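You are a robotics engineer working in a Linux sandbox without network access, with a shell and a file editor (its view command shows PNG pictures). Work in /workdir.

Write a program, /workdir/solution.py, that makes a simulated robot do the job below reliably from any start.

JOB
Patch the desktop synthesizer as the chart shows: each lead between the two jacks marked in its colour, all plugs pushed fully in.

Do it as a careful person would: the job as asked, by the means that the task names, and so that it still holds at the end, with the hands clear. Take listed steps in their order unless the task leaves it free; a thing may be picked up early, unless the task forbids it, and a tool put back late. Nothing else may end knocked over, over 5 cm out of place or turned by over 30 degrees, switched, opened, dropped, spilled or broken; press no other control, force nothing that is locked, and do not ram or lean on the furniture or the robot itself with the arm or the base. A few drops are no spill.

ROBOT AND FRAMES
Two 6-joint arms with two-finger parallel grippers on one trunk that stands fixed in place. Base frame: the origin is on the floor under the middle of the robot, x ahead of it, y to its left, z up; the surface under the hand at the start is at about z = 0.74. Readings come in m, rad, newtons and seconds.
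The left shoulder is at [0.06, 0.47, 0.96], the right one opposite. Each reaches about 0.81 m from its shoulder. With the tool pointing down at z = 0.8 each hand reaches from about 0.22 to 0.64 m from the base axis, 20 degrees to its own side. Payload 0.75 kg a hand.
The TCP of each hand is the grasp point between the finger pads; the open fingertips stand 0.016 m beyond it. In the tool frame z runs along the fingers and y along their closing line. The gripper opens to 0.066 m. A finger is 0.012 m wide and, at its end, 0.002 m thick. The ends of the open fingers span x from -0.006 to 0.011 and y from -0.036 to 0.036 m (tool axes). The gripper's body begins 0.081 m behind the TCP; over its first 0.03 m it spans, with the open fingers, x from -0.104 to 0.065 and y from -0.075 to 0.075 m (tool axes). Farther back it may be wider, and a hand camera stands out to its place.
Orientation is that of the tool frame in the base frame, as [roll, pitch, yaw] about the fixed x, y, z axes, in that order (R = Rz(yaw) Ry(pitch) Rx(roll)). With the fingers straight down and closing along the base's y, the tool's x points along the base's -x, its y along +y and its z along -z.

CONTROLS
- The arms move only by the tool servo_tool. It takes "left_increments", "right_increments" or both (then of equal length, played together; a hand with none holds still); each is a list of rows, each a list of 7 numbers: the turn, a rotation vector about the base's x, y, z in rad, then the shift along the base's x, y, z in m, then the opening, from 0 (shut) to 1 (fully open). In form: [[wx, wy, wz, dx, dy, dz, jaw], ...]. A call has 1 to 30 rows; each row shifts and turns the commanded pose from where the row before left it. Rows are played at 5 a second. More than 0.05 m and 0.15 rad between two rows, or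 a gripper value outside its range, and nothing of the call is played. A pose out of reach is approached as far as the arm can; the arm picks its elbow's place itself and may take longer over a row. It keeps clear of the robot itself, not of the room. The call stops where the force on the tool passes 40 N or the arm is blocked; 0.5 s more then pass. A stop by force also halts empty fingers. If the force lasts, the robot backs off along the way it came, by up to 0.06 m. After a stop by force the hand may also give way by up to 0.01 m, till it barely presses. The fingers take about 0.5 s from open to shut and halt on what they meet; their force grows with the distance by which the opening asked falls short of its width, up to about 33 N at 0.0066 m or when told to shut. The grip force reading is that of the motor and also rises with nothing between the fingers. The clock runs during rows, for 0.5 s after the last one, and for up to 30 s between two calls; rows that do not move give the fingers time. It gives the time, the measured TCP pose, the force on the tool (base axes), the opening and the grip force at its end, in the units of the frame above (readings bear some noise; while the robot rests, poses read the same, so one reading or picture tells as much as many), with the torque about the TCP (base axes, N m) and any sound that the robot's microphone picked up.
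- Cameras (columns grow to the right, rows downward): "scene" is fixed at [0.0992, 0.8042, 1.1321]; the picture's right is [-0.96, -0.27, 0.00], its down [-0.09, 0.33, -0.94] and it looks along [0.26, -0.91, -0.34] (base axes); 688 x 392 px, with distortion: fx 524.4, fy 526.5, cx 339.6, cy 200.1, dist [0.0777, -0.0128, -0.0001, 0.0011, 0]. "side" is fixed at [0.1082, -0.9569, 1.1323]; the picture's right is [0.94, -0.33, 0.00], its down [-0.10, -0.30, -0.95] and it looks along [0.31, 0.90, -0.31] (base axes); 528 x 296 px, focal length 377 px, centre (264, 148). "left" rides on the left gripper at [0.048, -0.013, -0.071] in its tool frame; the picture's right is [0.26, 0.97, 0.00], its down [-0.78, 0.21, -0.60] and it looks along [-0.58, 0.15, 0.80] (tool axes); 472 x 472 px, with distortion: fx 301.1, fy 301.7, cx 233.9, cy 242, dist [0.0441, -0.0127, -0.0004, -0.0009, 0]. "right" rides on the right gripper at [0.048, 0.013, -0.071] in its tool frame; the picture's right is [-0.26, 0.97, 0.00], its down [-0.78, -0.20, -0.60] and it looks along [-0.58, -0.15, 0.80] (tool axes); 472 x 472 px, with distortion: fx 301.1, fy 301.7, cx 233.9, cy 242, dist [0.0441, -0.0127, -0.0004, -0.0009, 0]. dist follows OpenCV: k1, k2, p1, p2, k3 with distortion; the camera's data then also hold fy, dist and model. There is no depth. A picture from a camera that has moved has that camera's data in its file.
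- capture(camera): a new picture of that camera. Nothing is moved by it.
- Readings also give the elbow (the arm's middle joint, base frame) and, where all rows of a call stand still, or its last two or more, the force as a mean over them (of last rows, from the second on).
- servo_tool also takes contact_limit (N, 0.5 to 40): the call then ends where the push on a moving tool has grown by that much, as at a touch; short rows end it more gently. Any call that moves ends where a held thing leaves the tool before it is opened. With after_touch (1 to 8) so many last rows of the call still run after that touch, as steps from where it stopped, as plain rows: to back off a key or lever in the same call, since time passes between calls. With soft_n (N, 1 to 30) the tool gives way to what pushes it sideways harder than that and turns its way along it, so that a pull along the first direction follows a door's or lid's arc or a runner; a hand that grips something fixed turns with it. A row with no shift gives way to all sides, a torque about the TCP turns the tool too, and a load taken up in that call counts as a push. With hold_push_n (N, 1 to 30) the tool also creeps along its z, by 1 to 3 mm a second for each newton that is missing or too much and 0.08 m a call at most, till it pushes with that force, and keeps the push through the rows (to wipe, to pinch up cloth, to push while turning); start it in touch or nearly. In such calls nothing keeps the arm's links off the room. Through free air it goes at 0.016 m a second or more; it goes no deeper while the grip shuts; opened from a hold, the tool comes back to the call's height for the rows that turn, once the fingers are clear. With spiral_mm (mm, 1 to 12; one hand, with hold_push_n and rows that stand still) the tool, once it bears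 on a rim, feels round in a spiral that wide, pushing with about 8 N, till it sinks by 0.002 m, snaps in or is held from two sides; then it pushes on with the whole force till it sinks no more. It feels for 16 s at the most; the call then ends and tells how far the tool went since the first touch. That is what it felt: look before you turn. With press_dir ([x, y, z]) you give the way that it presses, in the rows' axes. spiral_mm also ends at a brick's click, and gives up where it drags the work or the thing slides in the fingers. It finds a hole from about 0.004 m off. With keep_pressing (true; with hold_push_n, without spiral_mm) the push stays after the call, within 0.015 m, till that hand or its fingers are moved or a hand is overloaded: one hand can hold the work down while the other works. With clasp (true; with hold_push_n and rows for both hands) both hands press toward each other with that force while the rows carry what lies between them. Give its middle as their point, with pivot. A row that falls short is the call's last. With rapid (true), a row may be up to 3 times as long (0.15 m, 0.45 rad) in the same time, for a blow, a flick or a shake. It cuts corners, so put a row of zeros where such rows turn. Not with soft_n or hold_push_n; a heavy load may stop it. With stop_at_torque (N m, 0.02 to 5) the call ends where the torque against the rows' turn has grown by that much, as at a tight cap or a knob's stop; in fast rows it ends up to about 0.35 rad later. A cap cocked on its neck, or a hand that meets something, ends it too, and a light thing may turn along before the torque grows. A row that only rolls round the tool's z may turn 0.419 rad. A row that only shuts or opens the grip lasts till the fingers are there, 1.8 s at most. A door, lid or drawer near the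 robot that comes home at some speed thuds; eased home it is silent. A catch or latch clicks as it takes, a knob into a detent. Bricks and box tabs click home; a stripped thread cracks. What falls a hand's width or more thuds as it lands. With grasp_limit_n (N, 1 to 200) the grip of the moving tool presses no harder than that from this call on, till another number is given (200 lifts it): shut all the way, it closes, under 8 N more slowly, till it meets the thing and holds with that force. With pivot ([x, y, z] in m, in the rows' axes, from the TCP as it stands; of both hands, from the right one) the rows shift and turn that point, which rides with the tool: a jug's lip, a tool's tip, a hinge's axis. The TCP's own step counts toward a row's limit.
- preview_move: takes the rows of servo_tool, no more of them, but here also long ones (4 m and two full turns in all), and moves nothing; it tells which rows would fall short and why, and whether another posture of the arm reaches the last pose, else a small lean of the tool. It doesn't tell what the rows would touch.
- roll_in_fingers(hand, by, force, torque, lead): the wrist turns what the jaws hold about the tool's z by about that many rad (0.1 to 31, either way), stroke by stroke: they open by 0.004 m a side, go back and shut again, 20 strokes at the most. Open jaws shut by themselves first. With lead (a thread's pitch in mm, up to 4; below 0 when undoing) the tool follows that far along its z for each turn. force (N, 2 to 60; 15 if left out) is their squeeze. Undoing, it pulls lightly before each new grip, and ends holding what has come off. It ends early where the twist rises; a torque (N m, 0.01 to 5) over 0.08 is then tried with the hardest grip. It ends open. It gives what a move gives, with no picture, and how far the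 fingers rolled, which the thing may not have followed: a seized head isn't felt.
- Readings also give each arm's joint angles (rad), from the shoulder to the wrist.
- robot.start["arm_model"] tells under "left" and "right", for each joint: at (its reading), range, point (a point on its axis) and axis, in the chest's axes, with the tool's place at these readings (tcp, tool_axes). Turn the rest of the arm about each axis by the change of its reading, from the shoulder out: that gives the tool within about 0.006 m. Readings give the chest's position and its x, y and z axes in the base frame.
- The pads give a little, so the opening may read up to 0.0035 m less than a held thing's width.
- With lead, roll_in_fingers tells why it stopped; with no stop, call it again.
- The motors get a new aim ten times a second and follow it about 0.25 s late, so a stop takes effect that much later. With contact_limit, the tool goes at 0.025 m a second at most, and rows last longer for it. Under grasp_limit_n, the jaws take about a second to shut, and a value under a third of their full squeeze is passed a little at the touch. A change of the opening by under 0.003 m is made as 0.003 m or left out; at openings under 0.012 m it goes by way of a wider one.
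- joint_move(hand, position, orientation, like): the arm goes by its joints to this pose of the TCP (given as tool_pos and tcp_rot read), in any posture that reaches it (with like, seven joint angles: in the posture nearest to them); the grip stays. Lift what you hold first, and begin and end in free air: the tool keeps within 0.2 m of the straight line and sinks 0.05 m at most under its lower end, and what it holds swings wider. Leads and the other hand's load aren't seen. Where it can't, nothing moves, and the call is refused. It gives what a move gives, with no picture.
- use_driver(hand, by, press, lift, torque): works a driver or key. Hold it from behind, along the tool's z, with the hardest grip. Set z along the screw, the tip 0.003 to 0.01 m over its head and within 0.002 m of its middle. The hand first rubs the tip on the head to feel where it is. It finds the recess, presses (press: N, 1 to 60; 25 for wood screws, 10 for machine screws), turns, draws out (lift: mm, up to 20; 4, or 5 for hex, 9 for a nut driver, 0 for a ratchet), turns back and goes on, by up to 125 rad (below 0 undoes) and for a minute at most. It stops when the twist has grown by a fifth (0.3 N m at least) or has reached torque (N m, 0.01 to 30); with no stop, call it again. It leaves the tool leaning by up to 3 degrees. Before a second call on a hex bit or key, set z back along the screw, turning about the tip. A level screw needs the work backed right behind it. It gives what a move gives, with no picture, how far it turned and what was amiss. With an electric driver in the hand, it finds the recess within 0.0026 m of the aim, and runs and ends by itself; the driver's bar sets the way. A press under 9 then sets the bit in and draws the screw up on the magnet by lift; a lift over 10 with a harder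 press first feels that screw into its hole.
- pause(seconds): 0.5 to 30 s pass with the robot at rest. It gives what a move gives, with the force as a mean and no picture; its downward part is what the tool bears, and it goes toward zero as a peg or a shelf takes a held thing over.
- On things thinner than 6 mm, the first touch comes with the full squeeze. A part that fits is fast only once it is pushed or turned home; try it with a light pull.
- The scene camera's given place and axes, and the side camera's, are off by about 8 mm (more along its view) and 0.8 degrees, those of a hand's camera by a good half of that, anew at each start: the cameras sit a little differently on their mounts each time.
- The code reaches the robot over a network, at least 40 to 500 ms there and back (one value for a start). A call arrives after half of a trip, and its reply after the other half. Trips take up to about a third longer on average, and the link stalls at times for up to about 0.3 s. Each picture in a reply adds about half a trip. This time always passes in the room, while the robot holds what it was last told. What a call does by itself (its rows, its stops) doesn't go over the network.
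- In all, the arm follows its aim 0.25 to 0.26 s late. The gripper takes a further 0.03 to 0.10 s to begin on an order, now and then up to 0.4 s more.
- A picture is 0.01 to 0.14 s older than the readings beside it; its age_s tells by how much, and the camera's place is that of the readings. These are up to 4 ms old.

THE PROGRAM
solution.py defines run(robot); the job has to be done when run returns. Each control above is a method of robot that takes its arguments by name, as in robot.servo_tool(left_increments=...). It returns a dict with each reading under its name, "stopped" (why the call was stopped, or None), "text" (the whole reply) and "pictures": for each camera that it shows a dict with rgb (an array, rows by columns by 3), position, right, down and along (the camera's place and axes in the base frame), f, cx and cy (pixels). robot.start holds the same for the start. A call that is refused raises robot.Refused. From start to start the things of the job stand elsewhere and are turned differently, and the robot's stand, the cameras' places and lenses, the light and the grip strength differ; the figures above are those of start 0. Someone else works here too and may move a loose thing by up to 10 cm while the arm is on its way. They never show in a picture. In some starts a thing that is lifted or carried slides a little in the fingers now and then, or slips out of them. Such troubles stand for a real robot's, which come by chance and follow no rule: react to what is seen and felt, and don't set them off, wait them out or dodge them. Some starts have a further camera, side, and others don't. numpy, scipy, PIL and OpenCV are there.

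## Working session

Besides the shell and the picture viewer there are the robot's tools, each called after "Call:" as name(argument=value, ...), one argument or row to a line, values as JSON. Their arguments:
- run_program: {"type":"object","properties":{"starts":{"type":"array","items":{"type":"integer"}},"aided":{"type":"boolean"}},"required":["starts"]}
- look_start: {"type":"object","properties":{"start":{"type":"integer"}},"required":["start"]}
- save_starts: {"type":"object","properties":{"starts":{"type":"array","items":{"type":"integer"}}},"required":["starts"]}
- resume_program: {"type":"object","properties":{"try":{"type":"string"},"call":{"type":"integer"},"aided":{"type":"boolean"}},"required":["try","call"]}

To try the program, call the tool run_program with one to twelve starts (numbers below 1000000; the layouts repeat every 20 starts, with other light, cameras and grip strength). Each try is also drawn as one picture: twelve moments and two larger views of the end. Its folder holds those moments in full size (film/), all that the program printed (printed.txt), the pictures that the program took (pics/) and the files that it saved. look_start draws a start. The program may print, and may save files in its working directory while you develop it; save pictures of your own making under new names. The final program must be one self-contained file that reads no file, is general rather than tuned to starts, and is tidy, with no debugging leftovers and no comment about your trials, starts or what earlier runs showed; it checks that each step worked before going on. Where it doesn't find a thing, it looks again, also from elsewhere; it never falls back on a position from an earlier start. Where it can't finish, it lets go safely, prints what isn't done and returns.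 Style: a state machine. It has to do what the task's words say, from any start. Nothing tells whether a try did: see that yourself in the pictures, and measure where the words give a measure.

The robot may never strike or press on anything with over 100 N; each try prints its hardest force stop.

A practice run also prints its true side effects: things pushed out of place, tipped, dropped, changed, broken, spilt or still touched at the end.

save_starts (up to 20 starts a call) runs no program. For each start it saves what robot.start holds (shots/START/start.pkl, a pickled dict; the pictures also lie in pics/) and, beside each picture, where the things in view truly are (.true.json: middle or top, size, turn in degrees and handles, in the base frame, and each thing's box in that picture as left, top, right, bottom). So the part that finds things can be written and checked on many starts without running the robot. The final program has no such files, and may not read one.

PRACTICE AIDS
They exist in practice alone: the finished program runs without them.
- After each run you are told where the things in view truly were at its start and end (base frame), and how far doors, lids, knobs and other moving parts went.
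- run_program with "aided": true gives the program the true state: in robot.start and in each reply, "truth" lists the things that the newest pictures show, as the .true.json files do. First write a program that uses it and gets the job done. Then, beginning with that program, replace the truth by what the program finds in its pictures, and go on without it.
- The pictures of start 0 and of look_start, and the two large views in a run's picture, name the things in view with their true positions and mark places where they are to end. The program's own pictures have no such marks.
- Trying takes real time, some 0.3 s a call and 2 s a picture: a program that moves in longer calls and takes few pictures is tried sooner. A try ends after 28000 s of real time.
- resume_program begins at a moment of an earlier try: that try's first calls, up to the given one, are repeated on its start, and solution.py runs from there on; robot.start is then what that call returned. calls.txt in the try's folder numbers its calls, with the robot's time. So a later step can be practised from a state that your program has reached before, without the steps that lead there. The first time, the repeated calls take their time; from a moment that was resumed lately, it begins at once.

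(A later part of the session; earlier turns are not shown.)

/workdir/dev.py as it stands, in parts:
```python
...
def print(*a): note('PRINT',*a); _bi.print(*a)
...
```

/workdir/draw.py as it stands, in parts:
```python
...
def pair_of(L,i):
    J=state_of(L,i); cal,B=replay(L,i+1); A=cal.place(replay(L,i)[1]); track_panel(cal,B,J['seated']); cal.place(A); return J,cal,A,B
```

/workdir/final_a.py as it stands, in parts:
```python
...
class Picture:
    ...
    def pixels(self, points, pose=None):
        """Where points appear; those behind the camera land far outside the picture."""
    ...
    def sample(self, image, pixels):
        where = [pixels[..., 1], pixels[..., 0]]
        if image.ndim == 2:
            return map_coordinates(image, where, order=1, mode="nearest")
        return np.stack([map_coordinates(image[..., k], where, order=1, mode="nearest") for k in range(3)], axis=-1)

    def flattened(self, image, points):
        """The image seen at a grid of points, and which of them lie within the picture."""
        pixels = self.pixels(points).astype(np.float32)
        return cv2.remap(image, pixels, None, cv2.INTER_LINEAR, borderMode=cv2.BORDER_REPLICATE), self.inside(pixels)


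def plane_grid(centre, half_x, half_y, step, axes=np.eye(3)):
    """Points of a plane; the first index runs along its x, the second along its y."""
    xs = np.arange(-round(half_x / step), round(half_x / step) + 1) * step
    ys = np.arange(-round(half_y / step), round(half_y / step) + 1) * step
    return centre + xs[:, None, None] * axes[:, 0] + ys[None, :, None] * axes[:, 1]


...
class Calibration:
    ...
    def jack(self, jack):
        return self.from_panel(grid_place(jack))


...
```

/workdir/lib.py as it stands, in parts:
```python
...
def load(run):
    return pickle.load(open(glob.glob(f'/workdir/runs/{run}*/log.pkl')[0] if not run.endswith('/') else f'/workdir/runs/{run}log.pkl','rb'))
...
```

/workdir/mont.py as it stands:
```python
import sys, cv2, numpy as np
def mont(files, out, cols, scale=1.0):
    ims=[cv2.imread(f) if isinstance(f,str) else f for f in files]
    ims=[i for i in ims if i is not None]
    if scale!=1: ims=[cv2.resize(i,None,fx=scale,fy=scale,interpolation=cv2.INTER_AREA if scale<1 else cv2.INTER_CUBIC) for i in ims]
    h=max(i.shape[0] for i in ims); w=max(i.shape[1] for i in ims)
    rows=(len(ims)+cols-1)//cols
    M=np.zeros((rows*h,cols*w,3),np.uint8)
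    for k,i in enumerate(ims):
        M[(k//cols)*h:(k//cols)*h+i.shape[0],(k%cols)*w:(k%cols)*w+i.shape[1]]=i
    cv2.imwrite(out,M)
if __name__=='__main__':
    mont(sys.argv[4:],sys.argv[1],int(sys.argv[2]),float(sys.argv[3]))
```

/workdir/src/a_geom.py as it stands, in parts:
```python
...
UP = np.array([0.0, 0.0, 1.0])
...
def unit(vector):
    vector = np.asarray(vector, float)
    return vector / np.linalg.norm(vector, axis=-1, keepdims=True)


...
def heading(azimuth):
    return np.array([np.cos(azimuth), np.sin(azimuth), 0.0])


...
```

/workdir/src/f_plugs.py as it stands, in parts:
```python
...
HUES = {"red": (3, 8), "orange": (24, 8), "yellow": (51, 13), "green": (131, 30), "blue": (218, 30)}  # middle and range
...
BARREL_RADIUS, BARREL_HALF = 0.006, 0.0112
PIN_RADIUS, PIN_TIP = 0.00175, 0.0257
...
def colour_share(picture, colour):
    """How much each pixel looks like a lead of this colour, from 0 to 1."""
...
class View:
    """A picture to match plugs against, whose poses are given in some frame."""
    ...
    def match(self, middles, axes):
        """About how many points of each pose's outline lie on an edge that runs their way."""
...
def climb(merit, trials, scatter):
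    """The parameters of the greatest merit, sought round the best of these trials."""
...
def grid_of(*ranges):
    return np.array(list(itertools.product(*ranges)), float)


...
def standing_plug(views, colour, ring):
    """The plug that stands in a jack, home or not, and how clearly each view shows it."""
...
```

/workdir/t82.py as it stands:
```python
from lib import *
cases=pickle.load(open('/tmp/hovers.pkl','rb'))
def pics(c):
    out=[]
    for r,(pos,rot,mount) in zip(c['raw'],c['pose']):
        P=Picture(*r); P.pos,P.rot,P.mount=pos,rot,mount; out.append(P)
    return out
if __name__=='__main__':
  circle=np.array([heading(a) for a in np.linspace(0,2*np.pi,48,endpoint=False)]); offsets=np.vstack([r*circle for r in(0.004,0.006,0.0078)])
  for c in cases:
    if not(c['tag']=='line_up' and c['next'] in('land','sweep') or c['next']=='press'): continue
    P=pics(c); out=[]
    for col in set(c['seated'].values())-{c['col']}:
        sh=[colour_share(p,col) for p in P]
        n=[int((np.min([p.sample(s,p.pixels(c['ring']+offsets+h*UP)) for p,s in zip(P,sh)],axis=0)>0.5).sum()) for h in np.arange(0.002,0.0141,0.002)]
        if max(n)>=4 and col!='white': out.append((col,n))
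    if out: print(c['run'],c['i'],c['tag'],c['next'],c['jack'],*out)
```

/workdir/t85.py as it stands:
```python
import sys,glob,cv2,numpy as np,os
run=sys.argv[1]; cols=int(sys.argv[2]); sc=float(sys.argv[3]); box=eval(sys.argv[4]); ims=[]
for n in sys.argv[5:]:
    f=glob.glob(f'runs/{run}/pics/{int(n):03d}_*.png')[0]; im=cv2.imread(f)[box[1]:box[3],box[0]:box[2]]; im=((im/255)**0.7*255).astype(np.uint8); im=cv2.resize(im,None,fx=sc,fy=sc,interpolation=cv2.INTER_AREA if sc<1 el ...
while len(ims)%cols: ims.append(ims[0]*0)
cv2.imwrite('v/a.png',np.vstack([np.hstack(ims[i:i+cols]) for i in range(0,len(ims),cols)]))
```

View /workdir/v/a.png

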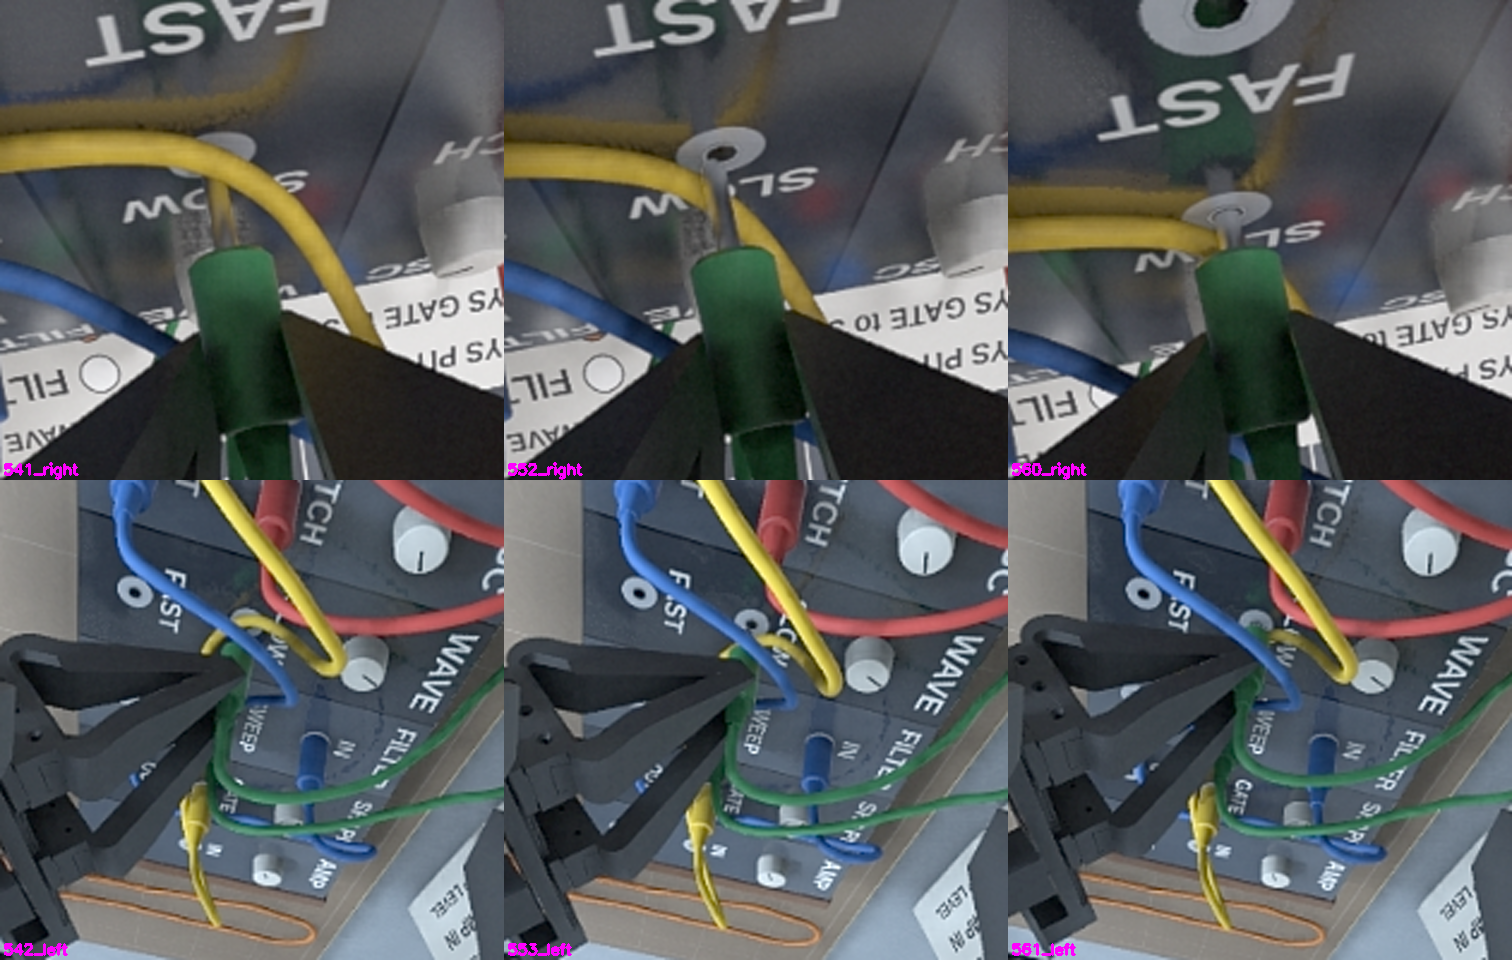

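```bash
cd /workdir; python t85.py 035_start86 4 1.3 '(90,20,390,300)' 577 578 811 812 796 798 800 803 805 807 817 824
```

```text
(no output)
```

View /workdir/v/a.png

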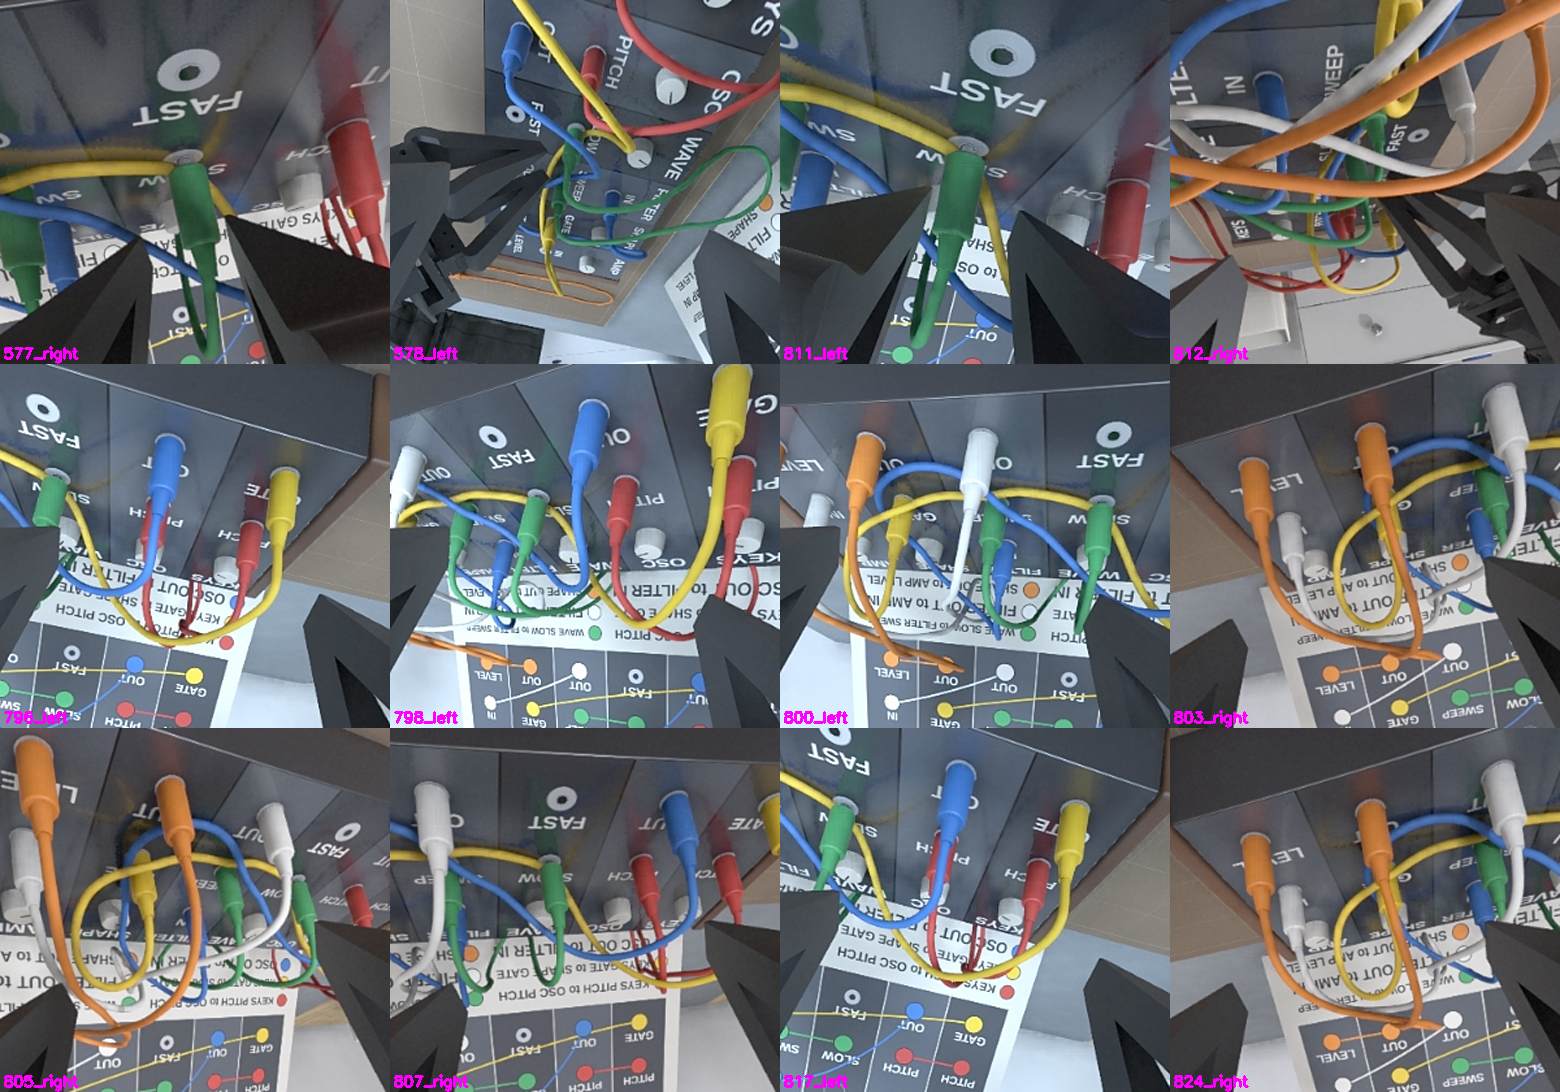

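```bash
cd /workdir; cat t80.py; cat lib.py; ls -la /tmp/checks.pkl; grep -l "checks.pkl" t*.py; cat t79.py
```

```text
from lib import *
cases=pickle.load(open('/tmp/checks.pkl','rb'))
def pics(c):
    out=[]
    for r,(pos,rot,mount) in zip(c['raw'],c['pose']):
        P=Picture(*r); P.pos,P.rot,P.mount=pos,rot,mount; out.append(P)
    return out
if __name__=='__main__':
    sel=[c for c in cases if c['run']=='028_start62']+[c for c in cases if 1.5<c['h']<9][-6:]+[c for c in cases if c['col']=='white' and c['h']<1.5][3:9]
    ims=[]
    for c in sel:
        for P in pics(c):
            im=crop(P,c['ring']+0.006*UP,20,150); cv2.putText(im,'%.0f'%c['h'],(3,14),0,.5,(255,0,255),1); ims.append(im)
    mont(ims,'v/a.png',8,1)
import glob,pickle
for _f in sorted(glob.glob('/workdir/src/[a-y]_*.py')): exec(compile(open(_f).read(),_f,'exec'))
np.set_printoptions(precision=4, suppress=True, linewidth=170)
from mont import mont
def rpy(r): return Rotation.from_euler('xyz', r).as_matrix()
def q6(r,side): return np.delete(np.array(r[side+'_joint angles']),2)
def mounts_of(st):
    m={}
    for side in SIDES:
        p=Picture(st['pictures'][side]); R=rpy(st[side+'_tcp_rot']); m[side]=(R.T@(p.pos-st[side+'_tool_pos']),R.T@p.rot)
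    return m
def pic_of(cal,raw,r,side):
    p=Picture(raw,side,q6(r,side),r[side+'_opening']); cal.moved(side,p.joints); return cal.place(p)
def load(run):
    return pickle.load(open(glob.glob(f'/workdir/runs/{run}*/log.pkl')[0] if not run.endswith('/') else f'/workdir/runs/{run}log.pkl','rb'))
def replay(L,i):
    d=L['pics'][i]; cal=Calibration(mounts_of(L['start']) if 'mounts' not in L else L['mounts']); cal.x=d['x'].copy(); cal.cov=d['cov'].astype(float)
    return cal,cal.place(Picture(d['raw'],d['side'],d['joints'],d['opening']))
exec(open('/workdir/draw.py').read())
-rw-r--r-- 1 agent agent 412303685 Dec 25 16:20 /tmp/checks.pkl
t79.py
t80.py
from lib import *
import re
cases=[]
for run in sorted(glob.glob('runs/02[8]_*')+glob.glob('runs/030_*')+glob.glob('runs/026_*')+glob.glob('runs/029_*')):
    L=load(run[5:]+'/'); pics=L['pics']
    for i,d in enumerate(pics[:-1]):
        if d['tag']=='check' and pics[i+1]['tag']=='check' and pics[i+1]['state']==d['state']:
            J,cal,A,B=pair_of(L,i); ring=cal.jack(J['jack']); col=J['patch'][J['jack']]
            if '029' in run and len(J['seated'])>5: continue
            T=[t for t in pics[i+1]['truth'] or [] if t['name']==col+' patch plug' and np.linalg.norm(np.array(t['centre'])-ring)<0.025]
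            h=(T[0]['centre'][2]-0.8012)*1000 if T else (0 if '028' in run else None)
            if h is None: continue
            if J['seated'].get(J['jack']) is None: continue
            cases.append(dict(run=run[5:],i=i,jack=J['jack'],col=col,h=h,ring=ring,raw=[(p['raw'],p['side'],p['joints'],p['opening']) for p in pics[i:i+2]],pose=[(P.pos,P.rot,P.mount) for P in(A,B)]))
pickle.dump(cases,open('/tmp/checks.pkl','wb')); print(len(cases),Counter(round(c['h']) for c in cases))
```

```bash
cd /workdir; cat > t86.py <<'EOF'
from lib import *
cases=[]
for run in sorted(sum((glob.glob(f'runs/{n:03d}_*') for n in (23,26,28,29,30,31,32,33,34)),[])):
  try:
    L=load(run[5:]+'/'); pics=L['pics']
    for i,d in enumerate(pics[:-1]):
        if d['tag']=='check' and pics[i+1]['tag']=='check' and pics[i+1]['state']==d['state']:
            J,cal,A,B=pair_of(L,i); ring=cal.jack(J['jack']); col=J['patch'][J['jack']]
            T=[t for t in (d['truth'] or [])+(pics[i+1]['truth'] or []) if t['name']==col+' patch plug' and np.linalg.norm(np.array(t['centre'])-ring)<0.025]
            h=(T[0]['centre'][2]-0.8012)*1000 if T else (0 if '028' in run else None)
            if h is None: continue
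            if J['seated'].get(J['jack']) is None: continue
            cases.append(dict(run=run[5:],i=i,jack=J['jack'],col=col,h=h,ring=ring,snapped=J.get('snapped'),raw=[(p['raw'],p['side'],p['joints'],p['opening']) for p in pics[i:i+2]],pose=[(P.pos,P.rot,P.mount) for P in(A,B)]))
  except Exception as e: print(run,repr(e))
pickle.dump(cases,open('/tmp/checks.pkl','wb')); print(len(cases),Counter(round(c['h']) for c in cases))
EOF
timeout 560 python t86.py
```

```text
346 Counter({0: 315, 7: 10, 1: 9, 6: 4, 3: 4, -3: 1, 9: 1, 2: 1, 4: 1})
```

```bash
cd /workdir; cat > t87.py <<'EOF'
from lib import *
from t80 import cases,pics
def face(P,ring,step=0.00025):
    toward=unit((P.pos-ring)*[1,1,0]); side=np.cross(UP,toward)
    pts=plane_grid(ring+BARREL_RADIUS*toward+0.005*UP,0.013,0.011,step,np.column_stack([-UP,side,toward]))
    return P.flattened(P.rgb,pts)[0]
if __name__=='__main__':
    import random; random.seed(1)
    sel=[c for c in cases if 0.9<abs(c['h'])]+random.sample([c for c in cases if c['h']<1 and c['col']=='white'],17)+random.sample([c for c in cases if c['h']<1],36)
    ims=[]
    for c in sel:
        P=pics(c)[0]; im=cv2.resize(((face(P,c['ring'])[...,::-1]/255)**.7*255).astype(np.uint8),None,fx=1.4,fy=1.4); cv2.putText(im,'%.1f'%c['h'],(3,14),0,.5,(255,0,255),1); cv2.line(im,(0,101),(10,101),(0,255,255)); ims.append(im)
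    mont(ims,'v/a.png',12,1)
    E=[np.degrees(np.arcsin(unit(c['pose'][0][0]-c['ring'])[2])) for c in cases]; D=[np.linalg.norm(c['pose'][0][0]-c['ring']) for c in cases]; print(np.percentile(E,[0,10,50,90,100]),np.percentile(D,[0,10,50,90,100]))
EOF
python t87.py
```

```text
[11.7676 19.0289 23.6967 27.3716 46.1257] [0.1111 0.1164 0.1237 0.1342 0.1391]
```

View /workdir/v/a.png

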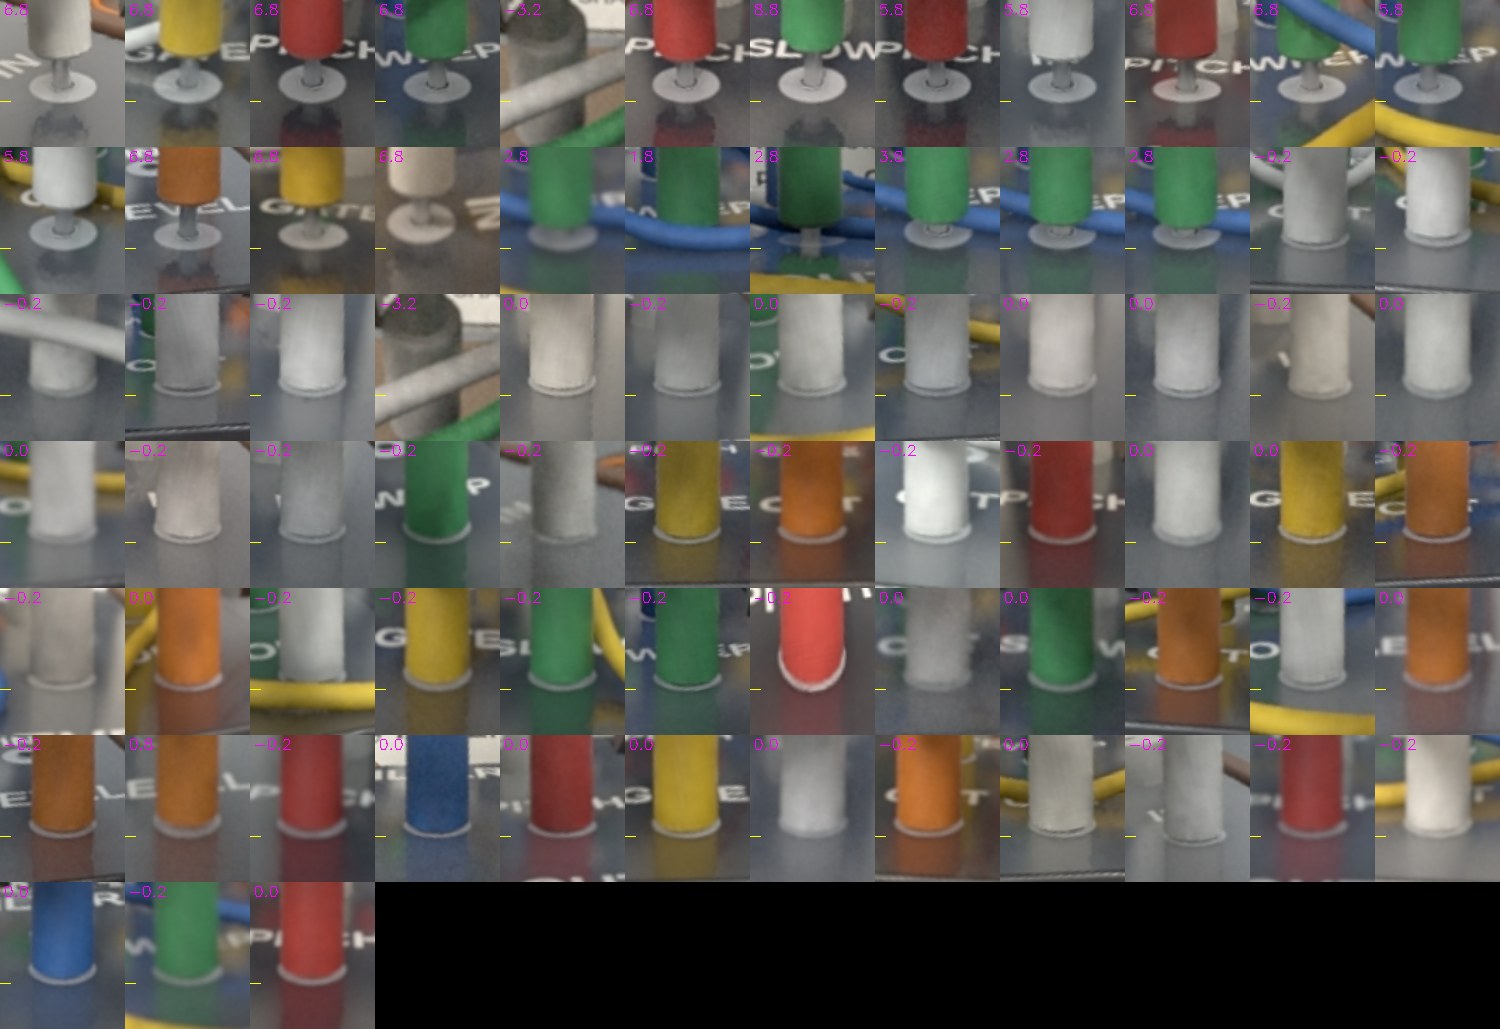

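```bash
cd /workdir; cat > t88.py <<'EOF'
from lib import *
from t80 import cases,pics
def foot(P,col,ring):
    toward=unit((P.pos-ring)*[1,1,0]); side=np.cross(UP,toward)
    a=np.linspace(-0.9,0.9,9)[:,None]; hs=np.arange(0.0005,0.009,0.0005)
    pts=ring+BARREL_RADIUS*(np.cos(a)*toward+np.sin(a)*side)+hs[:,None,None]*UP
    px=P.pixels(pts)
    own=P.sample(colour_share(P,col),px).mean(1)
    oth=np.max([P.sample(colour_share(P,c),px) for c in HUES if c!=col],axis=0).mean(1)
    return own,oth
R=[]
for c in cases:
    P,Q=pics(c); V=[View(P),View(Q)]
    p2,s2=standing_plug(V,c['col'],c['ring']); p1,s1=standing_plug(V[:1],c['col'],c['ring'])
    H=lambda p:(p.middle[2]-c['ring'][2]-BARREL_HALF)*1000
    R.append((c['run'],c['i'],c['col'],c['jack'],c['h'],H(p2),s2,H(p1),s1[0],*foot(P,c['col'],c['ring'])))
pickle.dump(R,open('/tmp/R88.pkl','wb'))
for r in R:
    if r[4]>0.9 or r[7]>2 or r[5]>2 or (r[2]!='white' and r[9][4]<0.5): print(*r[:4],'h%.1f two %.1f %s one %.1f %d'%(r[4],r[5],np.int32(r[6]),r[7],r[8]),''.join(str(int(9.9*v)) for v in r[9]),''.join(str(int(9.9*v)) for v in r[10]))
N=[r for r in R if -1<r[4]<0.9]
print(np.percentile([r[5] for r in N],[0,5,50,95,99,100]),np.percentile([r[7] for r in N],[0,5,50,95,99,100]),np.percentile([r[8] for r in N],[0,5,50,95]))
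print(np.percentile([r[9] for r in N if r[2]!='white'],[2,10,50],axis=0).round(1))
EOF
python t88.py
```

```text
026_start40 18 white (5, 1) h6.8 two 8.1 [41 75] one 8.3 42 43222211000000001 00000000000000000
026_start40 111 yellow (4, 1) h6.8 two 7.8 [37 30] one 8.0 37 00000000000000047 00000000000000000
026_start45 18 red (0, 1) h6.8 two 7.2 [54 38] one 7.2 54 00000000000000059 00000000000000000
026_start45 115 green (3, 1) h6.8 two -0.3 [32 31] one 6.5 41 00000000000000279 00000000011100000
026_start45 323 white (3, 2) h-3.2 two 10.2 [6 0] one -0.2 16 45689987653100000 00000000000000000
026_start53 25 red (0, 1) h6.8 two 7.2 [58 52] one 6.7 58 00000000000001599 00000000000000000
026_start53 162 green (2, 1) h8.8 two 8.0 [55 12] one 7.5 55 00000000000000000 00000000000000000
026_start55 19 red (0, 1) h5.8 two 7.2 [56 49] one 7.3 56 00000000000000389 00000000000000000
026_start55 113 green (3, 1) h-0.2 two 1.5 [26 53] one 10.6 36 00000000000000000 99999999999999999
026_start55 130 white (5, 1) h5.8 two 7.4 [44 63] one 5.4 53 76322211000111488 00000000000000000
026_start58 18 red (0, 1) h6.8 two 6.7 [58 40] one 6.7 59 00000000000000169 00000000000000000
026_start58 138 green (3, 1) h6.8 two 8.0 [26 34] one 7.9 26 00000000000000368 00000000000000000
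028_start60 158 blue (3, 0) h0.0 two 0.7 [29 17] one 0.9 29 00000000000000000 00000000000000000
028_start65 113 green (2, 1) h0.0 two 1.2 [44 36] one 1.2 44 00123456789999999 87765443100000000
028_start70 124 green (2, 1) h0.0 two 1.2 [38  9] one 1.0 39 00234444443334444 44544444554445555
028_start71 77 blue (3, 0) h0.0 two 1.1 [42 50] one 0.7 44 00000000000137999 69999999976200000
029_start61 325 green (3, 1) h5.8 two 6.5 [37 18] one 6.1 41 00000000000025788 00000000110000000
029_start63 415 white (3, 2) h5.8 two 5.3 [53 55] one 7.3 63 99997653210003999 00000000000000000
029_start73 280 orange (5, 2) h6.8 two 7.4 [55 35] one 7.5 54 00000000000000059 00000000000000000
029_start73 315 red (1, 1) h-0.2 two 0.7 [ 0 46] one 22.3 17 00000000000000000 99999999999988887
029_start73 323 red (1, 1) h-0.2 two 0.3 [ 3 41] one 8.6 7 00000000000000000 99999999998888874
029_start75 178 white (3, 2) h-0.2 two 13.6 [26 19] one 13.7 25 00124555555556666 00000000000000000
029_start75 203 yellow (4, 1) h6.8 two 6.8 [52 43] one 8.0 54 00000000000000699 00000000000000000
029_start75 342 orange (4, 2) h-0.2 two 0.1 [57 53] one 12.4 32 25689999999999999 00000000000000000
029_start78 322 white (5, 1) h6.8 two 5.7 [19 46] one 6.5 28 23566752223331000 00000000000000000
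030_start61 108 green (3, 1) h2.8 two -0.4 [37 23] one 0.2 39 00000026999999999 00000000000000000
030_start63 113 green (3, 1) h1.8 two 2.5 [39 33] one 2.7 40 00000002699999999 99999986200000000
030_start66 274 orange (5, 2) h-0.2 two 0.9 [30 54] one -0.5 32 00000135799999999 00000000000000000
032_start63 30 green (3, 1) h2.8 two 4.4 [50 56] one 4.3 51 00000002689999999 43466531000000000
032_start63 44 green (3, 1) h3.8 two 5.0 [48 46] one 4.7 47 00000000499999999 00000122100000000
032_start63 52 green (3, 1) h2.8 two 4.2 [48 32] one 4.7 50 00000001799999999 00001232100000000
032_start63 66 green (3, 1) h2.8 two 4.7 [41 44] one 2.8 44 00000027999999999 00001121000000000
033_start63 10 green (3, 1) h-0.2 two -0.0 [48 36] one 0.0 48 00000012334689999 68999987654310000
034_start63 30 green (3, 1) h-0.2 two 1.9 [43 39] one 1.9 43 00001122344556789 78998876655433210
[-1.0869 -0.5764 -0.2798  1.2472  1.527  13.5866] [-3.789  -0.6795 -0.2685  1.0384 10.1404 22.2616] [ 7.9626 40.8576 57.7254 67.8086]
[[0.  0.  0.  0.  0.  0.1 0.1 0.1 0.1 0.1 0.1 0.2 0.1 0.2 0.3 0.4 0.3]
 [0.  0.  0.4 0.7 0.9 1.  1.  1.  1.  1.  1.  1.  1.  1.  1.  1.  1. ]
 [0.  0.3 0.8 1.  1.  1.  1.  1.  1.  1.  1.  1.  1.  1.  1.  1.  1. ]]
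```

```bash
cd /workdir; cat > t89.py <<'EOF'
from lib import *
from t80 import cases,pics
def sp(views,colour,ring,w,nb):
    bare=[1-np.max([colour_share(v.picture,c) for c in HUES],axis=0) for v in views[:nb]]
    foot=[]
    for v in views[:nb]:
        az=np.arctan2(*(v.picture.pos-ring)[1::-1])
        foot.append(np.array([BARREL_RADIUS*heading(az+a)+(h-BARREL_HALF)*UP for a in(-0.6,0,0.6) for h in(0.0015,0.0022,0.003,0.0037)]))
    def poses(x): return ring+x,np.broadcast_to(-UP,x.shape)
    def merit(x):
        pen=sum(v.picture.sample(b,v.picture.pixels((ring+x)[:,None]+f)).sum(axis=1) for v,b,f in zip(views,bare,foot))*(colour!='white')
        return sum(view.match(*poses(x)) for view in views)-0.5*((x[:,:2]/0.0005)**2).sum(axis=1)-w*pen
    aside=(-0.0006,0,0.0006)
    fit=poses(climb(merit,grid_of(aside,aside,np.arange(BARREL_HALF-0.001,PIN_TIP,0.0005)),(0.0002,)*3))
    return (fit[0][0][2]-ring[2]-BARREL_HALF)*1000,[int(view.match(*fit)[0]) for view in views]
R=[]
for c in cases:
    P,Q=pics(c); V=[View(P),View(Q)]
    r=[sp(V[:1],c['col'],c['ring'],w,1) for w in(1,2)]+[sp(V,c['col'],c['ring'],2,nb) for nb in(1,2)]
    R.append((c['h'],r))
    if c['h']>0.9 or max(x[0] for x in r)>2: print(c['run'],c['i'],c['col'],'h%.1f'%c['h'],*['%.1f %s'%x for x in r])
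N=np.array([[x[0] for x in r] for h,r in R if -1<h<0.9]); print(np.percentile(N,[0,5,50,95,98],axis=0).round(1))
EOF
python t89.py; for r in runs/028_* runs/030_*; do awk '/#[0-9]+ /{s=$4} s=="inspect" && /standing/' $r/out.txt; done | sed 's/\[ */[/g' | awk '{h=$6; n=0; for(i=7;i<=12;i++){v=$i; gsub(/[][]/,"",v); n+=v}; if(h>1.5) print h,n,$0}' | sort -n | cut -c1-120 | tail -30
```

```text
026_start40 18 white h6.8 8.3 [42] 8.3 [42] 8.1 [41, 75] 8.1 [41, 75]
026_start40 111 yellow h6.8 8.0 [37] 8.0 [37] 7.8 [37, 30] 7.8 [37, 30]
026_start40 121 yellow h0.8 -0.0 [51] -0.0 [51] 2.4 [36, 44] 2.4 [36, 44]
026_start45 18 red h6.8 7.2 [54] 7.2 [54] 7.2 [54, 38] 8.0 [53, 37]
026_start45 115 green h6.8 6.5 [40] 6.5 [40] 6.6 [40, 26] 6.6 [40, 26]
026_start45 323 white h-3.2 -0.2 [16] -0.2 [16] 10.2 [6, 0] 10.2 [6, 0]
026_start53 25 red h6.8 6.7 [58] 7.1 [58] 7.2 [58, 52] 7.2 [58, 52]
026_start53 162 green h8.8 7.5 [55] 9.3 [53] 9.6 [52, 11] 9.6 [52, 11]
026_start55 19 red h5.8 7.3 [56] 7.3 [56] 7.2 [56, 49] 7.2 [56, 49]
026_start55 113 green h-0.2 10.6 [36] 10.6 [36] 1.5 [26, 53] 1.5 [26, 53]
026_start55 130 white h5.8 5.4 [53] 5.4 [53] 7.4 [44, 63] 7.4 [44, 63]
026_start58 18 red h6.8 6.7 [59] 6.7 [59] 6.7 [58, 41] 7.0 [57, 41]
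026_start58 138 green h6.8 7.9 [26] 7.9 [26] 8.0 [26, 34] 8.0 [26, 34]
026_start58 222 orange h0.8 -0.2 [62] 2.5 [54] 2.3 [55, 29] 2.3 [55, 29]
028_start60 141 orange h0.0 -0.6 [52] 2.3 [44] 2.5 [44, 43] 2.5 [44, 43]
028_start60 158 blue h0.0 0.9 [29] 14.2 [11] 0.9 [28, 17] 14.0 [10, 20]
028_start61 175 orange h0.0 -0.0 [50] -0.0 [50] 0.2 [49, 34] 5.3 [21, 41]
029_start61 325 green h5.8 6.1 [41] 6.1 [41] 6.5 [37, 18] 6.6 [37, 18]
029_start63 415 white h5.8 7.3 [63] 7.3 [63] 5.3 [53, 55] 5.3 [53, 55]
029_start73 280 orange h6.8 7.5 [54] 7.5 [54] 7.4 [55, 35] 7.4 [55, 35]
029_start73 323 red h-0.2 8.7 [7] -1.5 [3] 0.3 [3, 41] 0.3 [3, 41]
029_start75 178 white h-0.2 13.7 [25] 13.7 [25] 13.6 [26, 19] 13.6 [26, 19]
029_start75 203 yellow h6.8 8.0 [54] 8.0 [54] 6.8 [52, 43] 6.8 [52, 43]
029_start75 342 orange h-0.2 12.4 [32] 12.4 [32] 0.1 [57, 53] 0.3 [55, 54]
029_start78 322 white h6.8 6.5 [28] 6.5 [28] 5.7 [19, 46] 5.7 [19, 46]
030_start60 159 yellow h0.8 2.3 [46] 2.3 [46] 2.1 [46, 47] 2.2 [46, 47]
030_start61 108 green h2.8 2.6 [38] 2.6 [38] 3.6 [36, 23] 3.6 [36, 23]
030_start63 113 green h1.8 2.7 [40] 2.7 [40] 2.5 [39, 33] 2.5 [39, 33]
030_start66 274 orange h-0.2 4.3 [26] 4.3 [26] 1.0 [30, 54] 1.2 [28, 53]
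030_start75 166 yellow h-0.2 1.9 [53] 1.9 [53] 0.3 [51, 46] 2.2 [52, 43]
032_start63 30 green h2.8 4.3 [51] 4.3 [51] 4.4 [50, 56] 4.4 [50, 56]
032_start63 44 green h3.8 4.7 [47] 4.7 [47] 5.0 [48, 46] 5.1 [47, 47]
032_start63 52 green h2.8 4.7 [50] 4.7 [50] 4.2 [48, 32] 4.2 [48, 32]
032_start63 66 green h2.8 2.8 [44] 2.8 [44] 4.7 [41, 44] 4.7 [41, 44]
[[-3.8 -3.8 -1.1 -1.1]
 [-0.7 -0.7 -0.5 -0.5]
 [-0.2 -0.2 -0.1  1.1]
 [ 1.2  1.5  1.5  1.6]
 [ 1.9  2.3  1.8  2.2]]
1.6 229 [640 p201]   standing (3, 1) 1.6 [41 49 40 29 36 34] 
1.6 256 [948 p281]   standing (3, 2) 1.6 [28 35 49 47 44 53] T[0.418, -0.042, 0.801] 0
1.7 189 [640 p201]   standing (5, 2) 1.7 [0 50 48 43 48  0] 
1.9 261 [574 p162]   standing (3, 1) 1.9 [48 58 42 34 46 33] 
2.0 182 [574 p162]   standing (1, 1) 2.0 [32 48 49  0  0 53] 
2.1 167 [588 p183]   standing (5, 2) 2.1 [0 30 48 38 51  0] 
2.1 224 [588 p183]   standing (2, 1) 2.1 [38 39 38 46 24 39] 
2.2 203 [711 p221]   standing (3, 1) 2.2 [38 39 33 29 35 29] T[0.349, -0.098, 0.801] 0
2.3 147 [588 p183]   standing (3, 1) 2.3 [27 38 16 22 23 21] 
2.4 185 [655 p201]   standing (5, 2) 2.4 [0 45 44 48 48  0] T[0.417, -0.154, 0.802] 0
2.4 185 [711 p221]   standing (5, 2) 2.4 [0 41 50 46 48  0] T[0.309, -0.203, 0.802] 0
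2.4 195 [628 p197]   standing (1, 1) 2.4 [29 43 43  0 30 50] T[0.461, 0.107, 0.801] 0
2.4 225 [583 p179]   standing (3, 1) 2.4 [41 32 37 35 45 35] T[0.454, -0.051, 0.801] 0
2.5 159 [588 p183]   standing (1, 1) 2.5 [24 45 42  0  0 48] 
2.5 174 [583 p179]   standing (1, 1) 2.5 [30 45 46  0  9 44] T[0.454, 0.053, 0.801] 0
2.7 170 [577 p166]   standing (3, 1) 2.7 [21 30 31 24 39 25] T[0.399, -0.002, 0.803] 0
```

```bash
cd /workdir; cat > t90.py <<'EOF'
from lib import *
from t80 import cases,pics
def sp(v,bare,colour,ring,w,hs,cap):
    az=np.arctan2(*(v.picture.pos-ring)[1::-1])
    f=np.array([BARREL_RADIUS*heading(az+a)+(h-BARREL_HALF)*UP for a in(-0.6,0,0.6) for h in hs])
    def poses(x): return ring+x,np.broadcast_to(-UP,x.shape)
    def merit(x):
        pen=v.picture.sample(bare>cap if 0 else np.clip((bare-cap)/(1-cap),0,1),v.picture.pixels((ring+x)[:,None]+f)).mean(axis=1)*(colour!='white')
        return v.match(*poses(x))-0.5*((x[:,:2]/0.0005)**2).sum(axis=1)-w*pen
    aside=(-0.0006,0,0.0006)
    fit=poses(climb(merit,grid_of(aside,aside,np.arange(BARREL_HALF-0.001,PIN_TIP,0.0005)),(0.0002,)*3))
    return (fit[0][0][2]-ring[2]-BARREL_HALF)*1000,int(v.match(*fit)[0])
R=[]
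for c in cases:
    P,Q=pics(c); V=View(P); bare=1-np.max([colour_share(P,k) for k in HUES],axis=0)
    r=[sp(V,bare,c['col'],c['ring'],*a) for a in((12,(0.0022,0.003),0),(20,(0.0022,0.003),0),(20,(0.0015,0.0022,0.003),0.6),(12,(0.0015,0.0025),0.7))]
    R.append((c['h'],r))
    if 4.5>c['h']>0.9 or c['h']<1 and max(x[0] for x in r)>1.6: print(c['run'],c['i'],c['col'],'h%.1f'%c['h'],*['%.1f [%s]'%x for x in r])
N=np.array([[x[0] for x in r] for h,r in R if -1<h<0.9]); print(np.percentile(N,[0,5,50,95,98],axis=0).round(1))
EOF
python t90.py
```

```text
026_start55 113 green h-0.2 10.6 [36] 10.6 [36] 10.6 [36] 10.6 [36]
026_start55 270 yellow h-0.2 -0.2 [61] -0.2 [61] 1.8 [59] 1.8 [59]
026_start58 222 orange h0.8 -0.2 [62] -0.2 [61] 2.4 [54] -0.2 [62]
028_start60 57 white h0.0 1.7 [45] 1.7 [45] 1.7 [45] 1.7 [45]
028_start60 141 orange h0.0 2.3 [44] 2.3 [44] 2.3 [44] 2.3 [44]
028_start60 158 blue h0.0 0.9 [29] 12.7 [13] 14.2 [11] 0.9 [29]
028_start64 42 yellow h0.0 -0.4 [55] -0.2 [54] 1.6 [50] 1.6 [50]
029_start73 323 red h-0.2 8.6 [8] 10.1 [4] 8.6 [8] 8.6 [8]
029_start75 178 white h-0.2 13.7 [25] 13.7 [25] 13.7 [25] 13.7 [25]
029_start75 342 orange h-0.2 12.4 [32] 12.4 [32] 12.4 [32] 12.4 [32]
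030_start60 159 yellow h0.8 2.3 [46] 2.3 [46] 2.3 [46] 2.3 [46]
030_start61 108 green h2.8 2.4 [38] 2.4 [38] 2.4 [38] 2.4 [38]
030_start61 177 orange h0.8 -0.0 [66] 0.0 [65] 1.7 [63] 1.7 [63]
030_start63 113 green h1.8 2.7 [40] 2.7 [40] 2.7 [40] 2.7 [40]
030_start66 274 orange h-0.2 2.1 [29] 4.3 [26] 4.3 [26] 4.3 [26]
030_start75 166 yellow h-0.2 1.9 [53] 1.9 [53] 1.9 [53] 1.9 [53]
032_start63 30 green h2.8 4.3 [51] 4.3 [51] 4.3 [51] 4.3 [51]
032_start63 44 green h3.8 4.7 [47] 4.7 [47] 4.7 [47] 4.7 [47]
032_start63 52 green h2.8 4.7 [50] 4.7 [50] 4.7 [50] 4.7 [50]
032_start63 66 green h2.8 2.8 [44] 2.8 [44] 2.8 [44] 2.8 [44]
034_start63 30 green h-0.2 1.9 [43] 1.9 [43] 1.9 [43] 1.9 [43]
[[-3.8 -3.8 -3.8 -3.8]
 [-0.7 -0.7 -0.7 -0.7]
 [-0.2 -0.2 -0.2 -0.2]
 [ 1.2  1.3  1.5  1.3]
 [ 2.   2.3  2.4  2.1]]
```

```bash
cd /workdir; cat > t91.py <<'EOF'
from lib import *
from t82 import cases,pics
circle=np.array([heading(a) for a in np.linspace(0,2*np.pi,48,endpoint=False)]); offsets=np.vstack([r*circle for r in(0.004,0.006,0.0078)])
prev=None; tot=Counter()
for c in cases:
    after=prev is not None and (prev['run'],prev['jack'])==(c['run'],c['jack']) and (prev['next']=='sweep' or prev['after']); c['after']=after; prev=c
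    if c['tag']=='line_up' and c['next'] in('land',): hs=(2,5,8,11)
    elif c['next']=='press': hs=(3,)
    else: continue
    P=pics(c); S=[{k:colour_share(p,k) for k in HUES} for p in P]; anyc=[np.max(list(s.values()),axis=0) for s in S]
    one=[];tol=[];two=[]
    for h in hs:
        px=[p.pixels(c['ring']+offsets+h*0.001*UP) for p in P]; a=[p.sample(s,x)>0.5 for p,s,x in zip(P,anyc,px)]
        o=t=w=0
        for k in HUES:
            if k==c['col']: continue
            v=[p.sample(s[k],x)>0.5 for p,s,x in zip(P,S,px)]
            o=max(o,v[0].sum()); t=max(t,(v[0]&a[1]).sum()); w=max(w,(v[0]&v[1]).sum())
        one.append(int(o)); tol.append(int(t)); two.append(int(w))
    tot[c['tag'],after,'n']+=1
    for nm,v in(('one',one),('onelow',one[:2]),('tol',tol),('tollow',tol[:2]),('two',two)): tot[c['tag'],after,nm]+=max(v)>=12
    if after or max(tol)>=12: print(c['run'],c['i'],c['tag'],c['jack'],after,one,tol,two)
for k in sorted(tot): print(k,tot[k])
EOF
python t91.py
```

```text
028_start61 95 line_up (3, 1) False [0, 0, 17, 31] [0, 0, 15, 17] [0, 0, 0, 0]
028_start61 120 line_up (3, 2) True [0, 0, 29, 75] [0, 0, 0, 0] [0, 0, 0, 0]
028_start61 122 land (3, 2) True [0] [0] [0]
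028_start62 95 line_up (3, 1) False [3, 15, 44, 41] [0, 15, 24, 38] [0, 0, 0, 0]
028_start62 183 line_up (4, 2) False [7, 5, 35, 39] [7, 5, 35, 30] [7, 5, 35, 30]
028_start63 86 line_up (2, 1) False [0, 0, 2, 28] [0, 0, 2, 15] [0, 0, 2, 0]
028_start63 92 land (2, 1) False [60] [13] [0]
028_start63 101 line_up (3, 1) False [25, 28, 61, 126] [10, 10, 41, 59] [0, 0, 0, 0]
028_start63 103 land (3, 1) False [50] [27] [0]
028_start63 123 line_up (3, 2) False [43, 58, 47, 17] [30, 21, 11, 0] [6, 2, 0, 0]
028_start63 127 land (3, 2) False [52] [29] [3]
028_start63 153 line_up (4, 2) True [9, 3, 5, 4] [0, 0, 4, 0] [0, 0, 0, 0]
028_start63 155 land (4, 2) True [9] [8] [0]
028_start64 92 line_up (3, 1) False [12, 10, 35, 40] [0, 0, 12, 31] [0, 0, 0, 0]
028_start64 94 land (3, 1) False [20] [16] [0]
028_start65 109 line_up (2, 1) False [18, 53, 69, 61] [18, 13, 0, 12] [0, 0, 0, 0]
028_start65 111 land (2, 1) False [67] [17] [0]
028_start65 132 line_up (3, 2) True [3, 2, 28, 53] [0, 0, 0, 0] [0, 0, 0, 0]
028_start65 134 land (3, 2) True [0] [0] [0]
028_start66 96 line_up (3, 1) False [9, 7, 33, 49] [0, 0, 0, 16] [0, 0, 0, 0]
028_start66 102 land (3, 1) False [13] [12] [0]
028_start66 131 line_up (3, 2) True [0, 0, 9, 18] [0, 0, 0, 2] [0, 0, 0, 0]
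028_start66 133 land (3, 2) True [0] [0] [0]
028_start66 180 line_up (4, 2) False [3, 6, 42, 73] [0, 0, 0, 13] [0, 0, 0, 0]
028_start67 127 line_up (3, 2) True [9, 56, 82, 29] [0, 0, 0, 0] [0, 0, 0, 0]
028_start67 131 land (3, 2) True [41] [0] [0]
028_start67 151 line_up (4, 2) False [14, 15, 43, 86] [0, 0, 0, 14] [0, 0, 0, 0]
028_start68 110 land (2, 1) False [43] [33] [0]
028_start68 121 line_up (3, 2) True [0, 0, 0, 0] [0, 0, 0, 0] [0, 0, 0, 0]
028_start68 123 land (3, 2) True [0] [0] [0]
028_start68 174 line_up (4, 2) False [9, 4, 16, 28] [0, 4, 7, 20] [0, 4, 7, 1]
028_start69 92 line_up (3, 1) False [26, 30, 54, 55] [21, 14, 34, 36] [0, 0, 0, 0]
028_start69 94 land (3, 1) False [47] [38] [0]
028_start69 131 line_up (3, 2) True [0, 0, 1, 16] [0, 0, 0, 0] [0, 0, 0, 0]
028_start69 133 land (3, 2) True [2] [0] [0]
028_start69 174 line_up (4, 2) False [8, 31, 82, 59] [1, 28, 60, 28] [0, 0, 0, 0]
028_start69 178 land (4, 2) False [46] [29] [0]
028_start70 108 land (2, 1) False [49] [13] [13]
028_start70 120 line_up (2, 1) False [48, 49, 52, 44] [3, 11, 24, 34] [3, 11, 24, 34]
028_start70 122 land (2, 1) False [50] [15] [15]
028_start70 144 line_up (3, 2) True [0, 0, 0, 0] [0, 0, 0, 0] [0, 0, 0, 0]
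028_start70 146 land (3, 2) True [0] [0] [0]
028_start70 189 line_up (4, 2) False [0, 2, 31, 55] [0, 1, 16, 11] [0, 0, 0, 0]
028_start70 191 land (4, 2) False [14] [14] [0]
030_start60 181 line_up (4, 2) False [3, 7, 8, 20] [0, 0, 3, 19] [0, 0, 0, 0]
030_start60 183 land (4, 2) False [14] [14] [0]
030_start60 192 line_up (3, 0) False [63, 31, 58, 55] [0, 0, 0, 21] [0, 0, 0, 0]
030_start61 104 line_up (3, 1) False [0, 0, 20, 73] [0, 0, 14, 56] [0, 0, 6, 29]
030_start61 106 land (3, 1) False [36] [34] [22]
030_start61 190 line_up (4, 2) True [33, 17, 55, 68] [0, 1, 8, 9] [0, 0, 0, 0]
030_start61 192 land (4, 2) True [1] [0] [0]
030_start63 105 line_up (3, 1) False [102, 108, 87, 61] [56, 85, 64, 34] [2, 31, 15, 5]
030_start63 111 land (3, 1) False [116] [81] [19]
030_start63 133 line_up (3, 2) True [0, 2, 14, 23] [0, 0, 0, 1] [0, 0, 0, 0]
030_start63 135 land (3, 2) True [0] [0] [0]
030_start64 94 line_up (3, 1) False [4, 10, 33, 46] [3, 8, 23, 35] [0, 0, 0, 0]
030_start64 96 land (3, 1) False [15] [15] [0]
030_start66 120 line_up (3, 1) False [4, 4, 23, 44] [0, 4, 8, 29] [0, 0, 0, 0]
030_start66 122 land (3, 1) False [14] [14] [0]
030_start66 132 line_up (2, 1) False [17, 23, 25, 28] [0, 0, 5, 14] [0, 0, 5, 14]
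030_start66 147 line_up (3, 2) True [0, 0, 18, 24] [0, 0, 0, 4] [0, 0, 0, 0]
030_start66 149 land (3, 2) True [0] [0] [0]
030_start66 240 line_up (5, 2) True [50, 16, 0, 0] [3, 4, 0, 0] [0, 0, 0, 0]
030_start66 242 land (5, 2) True [81] [53] [46]
030_start66 270 line_up (5, 2) True [0, 0, 0, 0] [0, 0, 0, 0] [0, 0, 0, 0]
030_start66 272 land (5, 2) True [0] [0] [0]
030_start73 217 land (4, 2) False [27] [19] [0]
('land', False, 'n') 230
('land', False, 'one') 27
('land', False, 'onelow') 27
('land', False, 'tol') 18
('land', False, 'tollow') 18
('land', False, 'two') 4
('land', True, 'n') 13
('land', True, 'one') 2
('land', True, 'onelow') 2
('land', True, 'tol') 1
('land', True, 'tollow') 1
('land', True, 'two') 1
('line_up', False, 'n') 232
('line_up', False, 'one') 47
('line_up', False, 'onelow') 21
('line_up', False, 'tol') 23
('line_up', False, 'tollow') 6
('line_up', False, 'two') 5
('line_up', True, 'n') 13
('line_up', True, 'one') 9
('line_up', True, 'onelow') 3
('line_up', True, 'tol') 0
('line_up', True, 'tollow') 0
('line_up', True, 'two') 0
```

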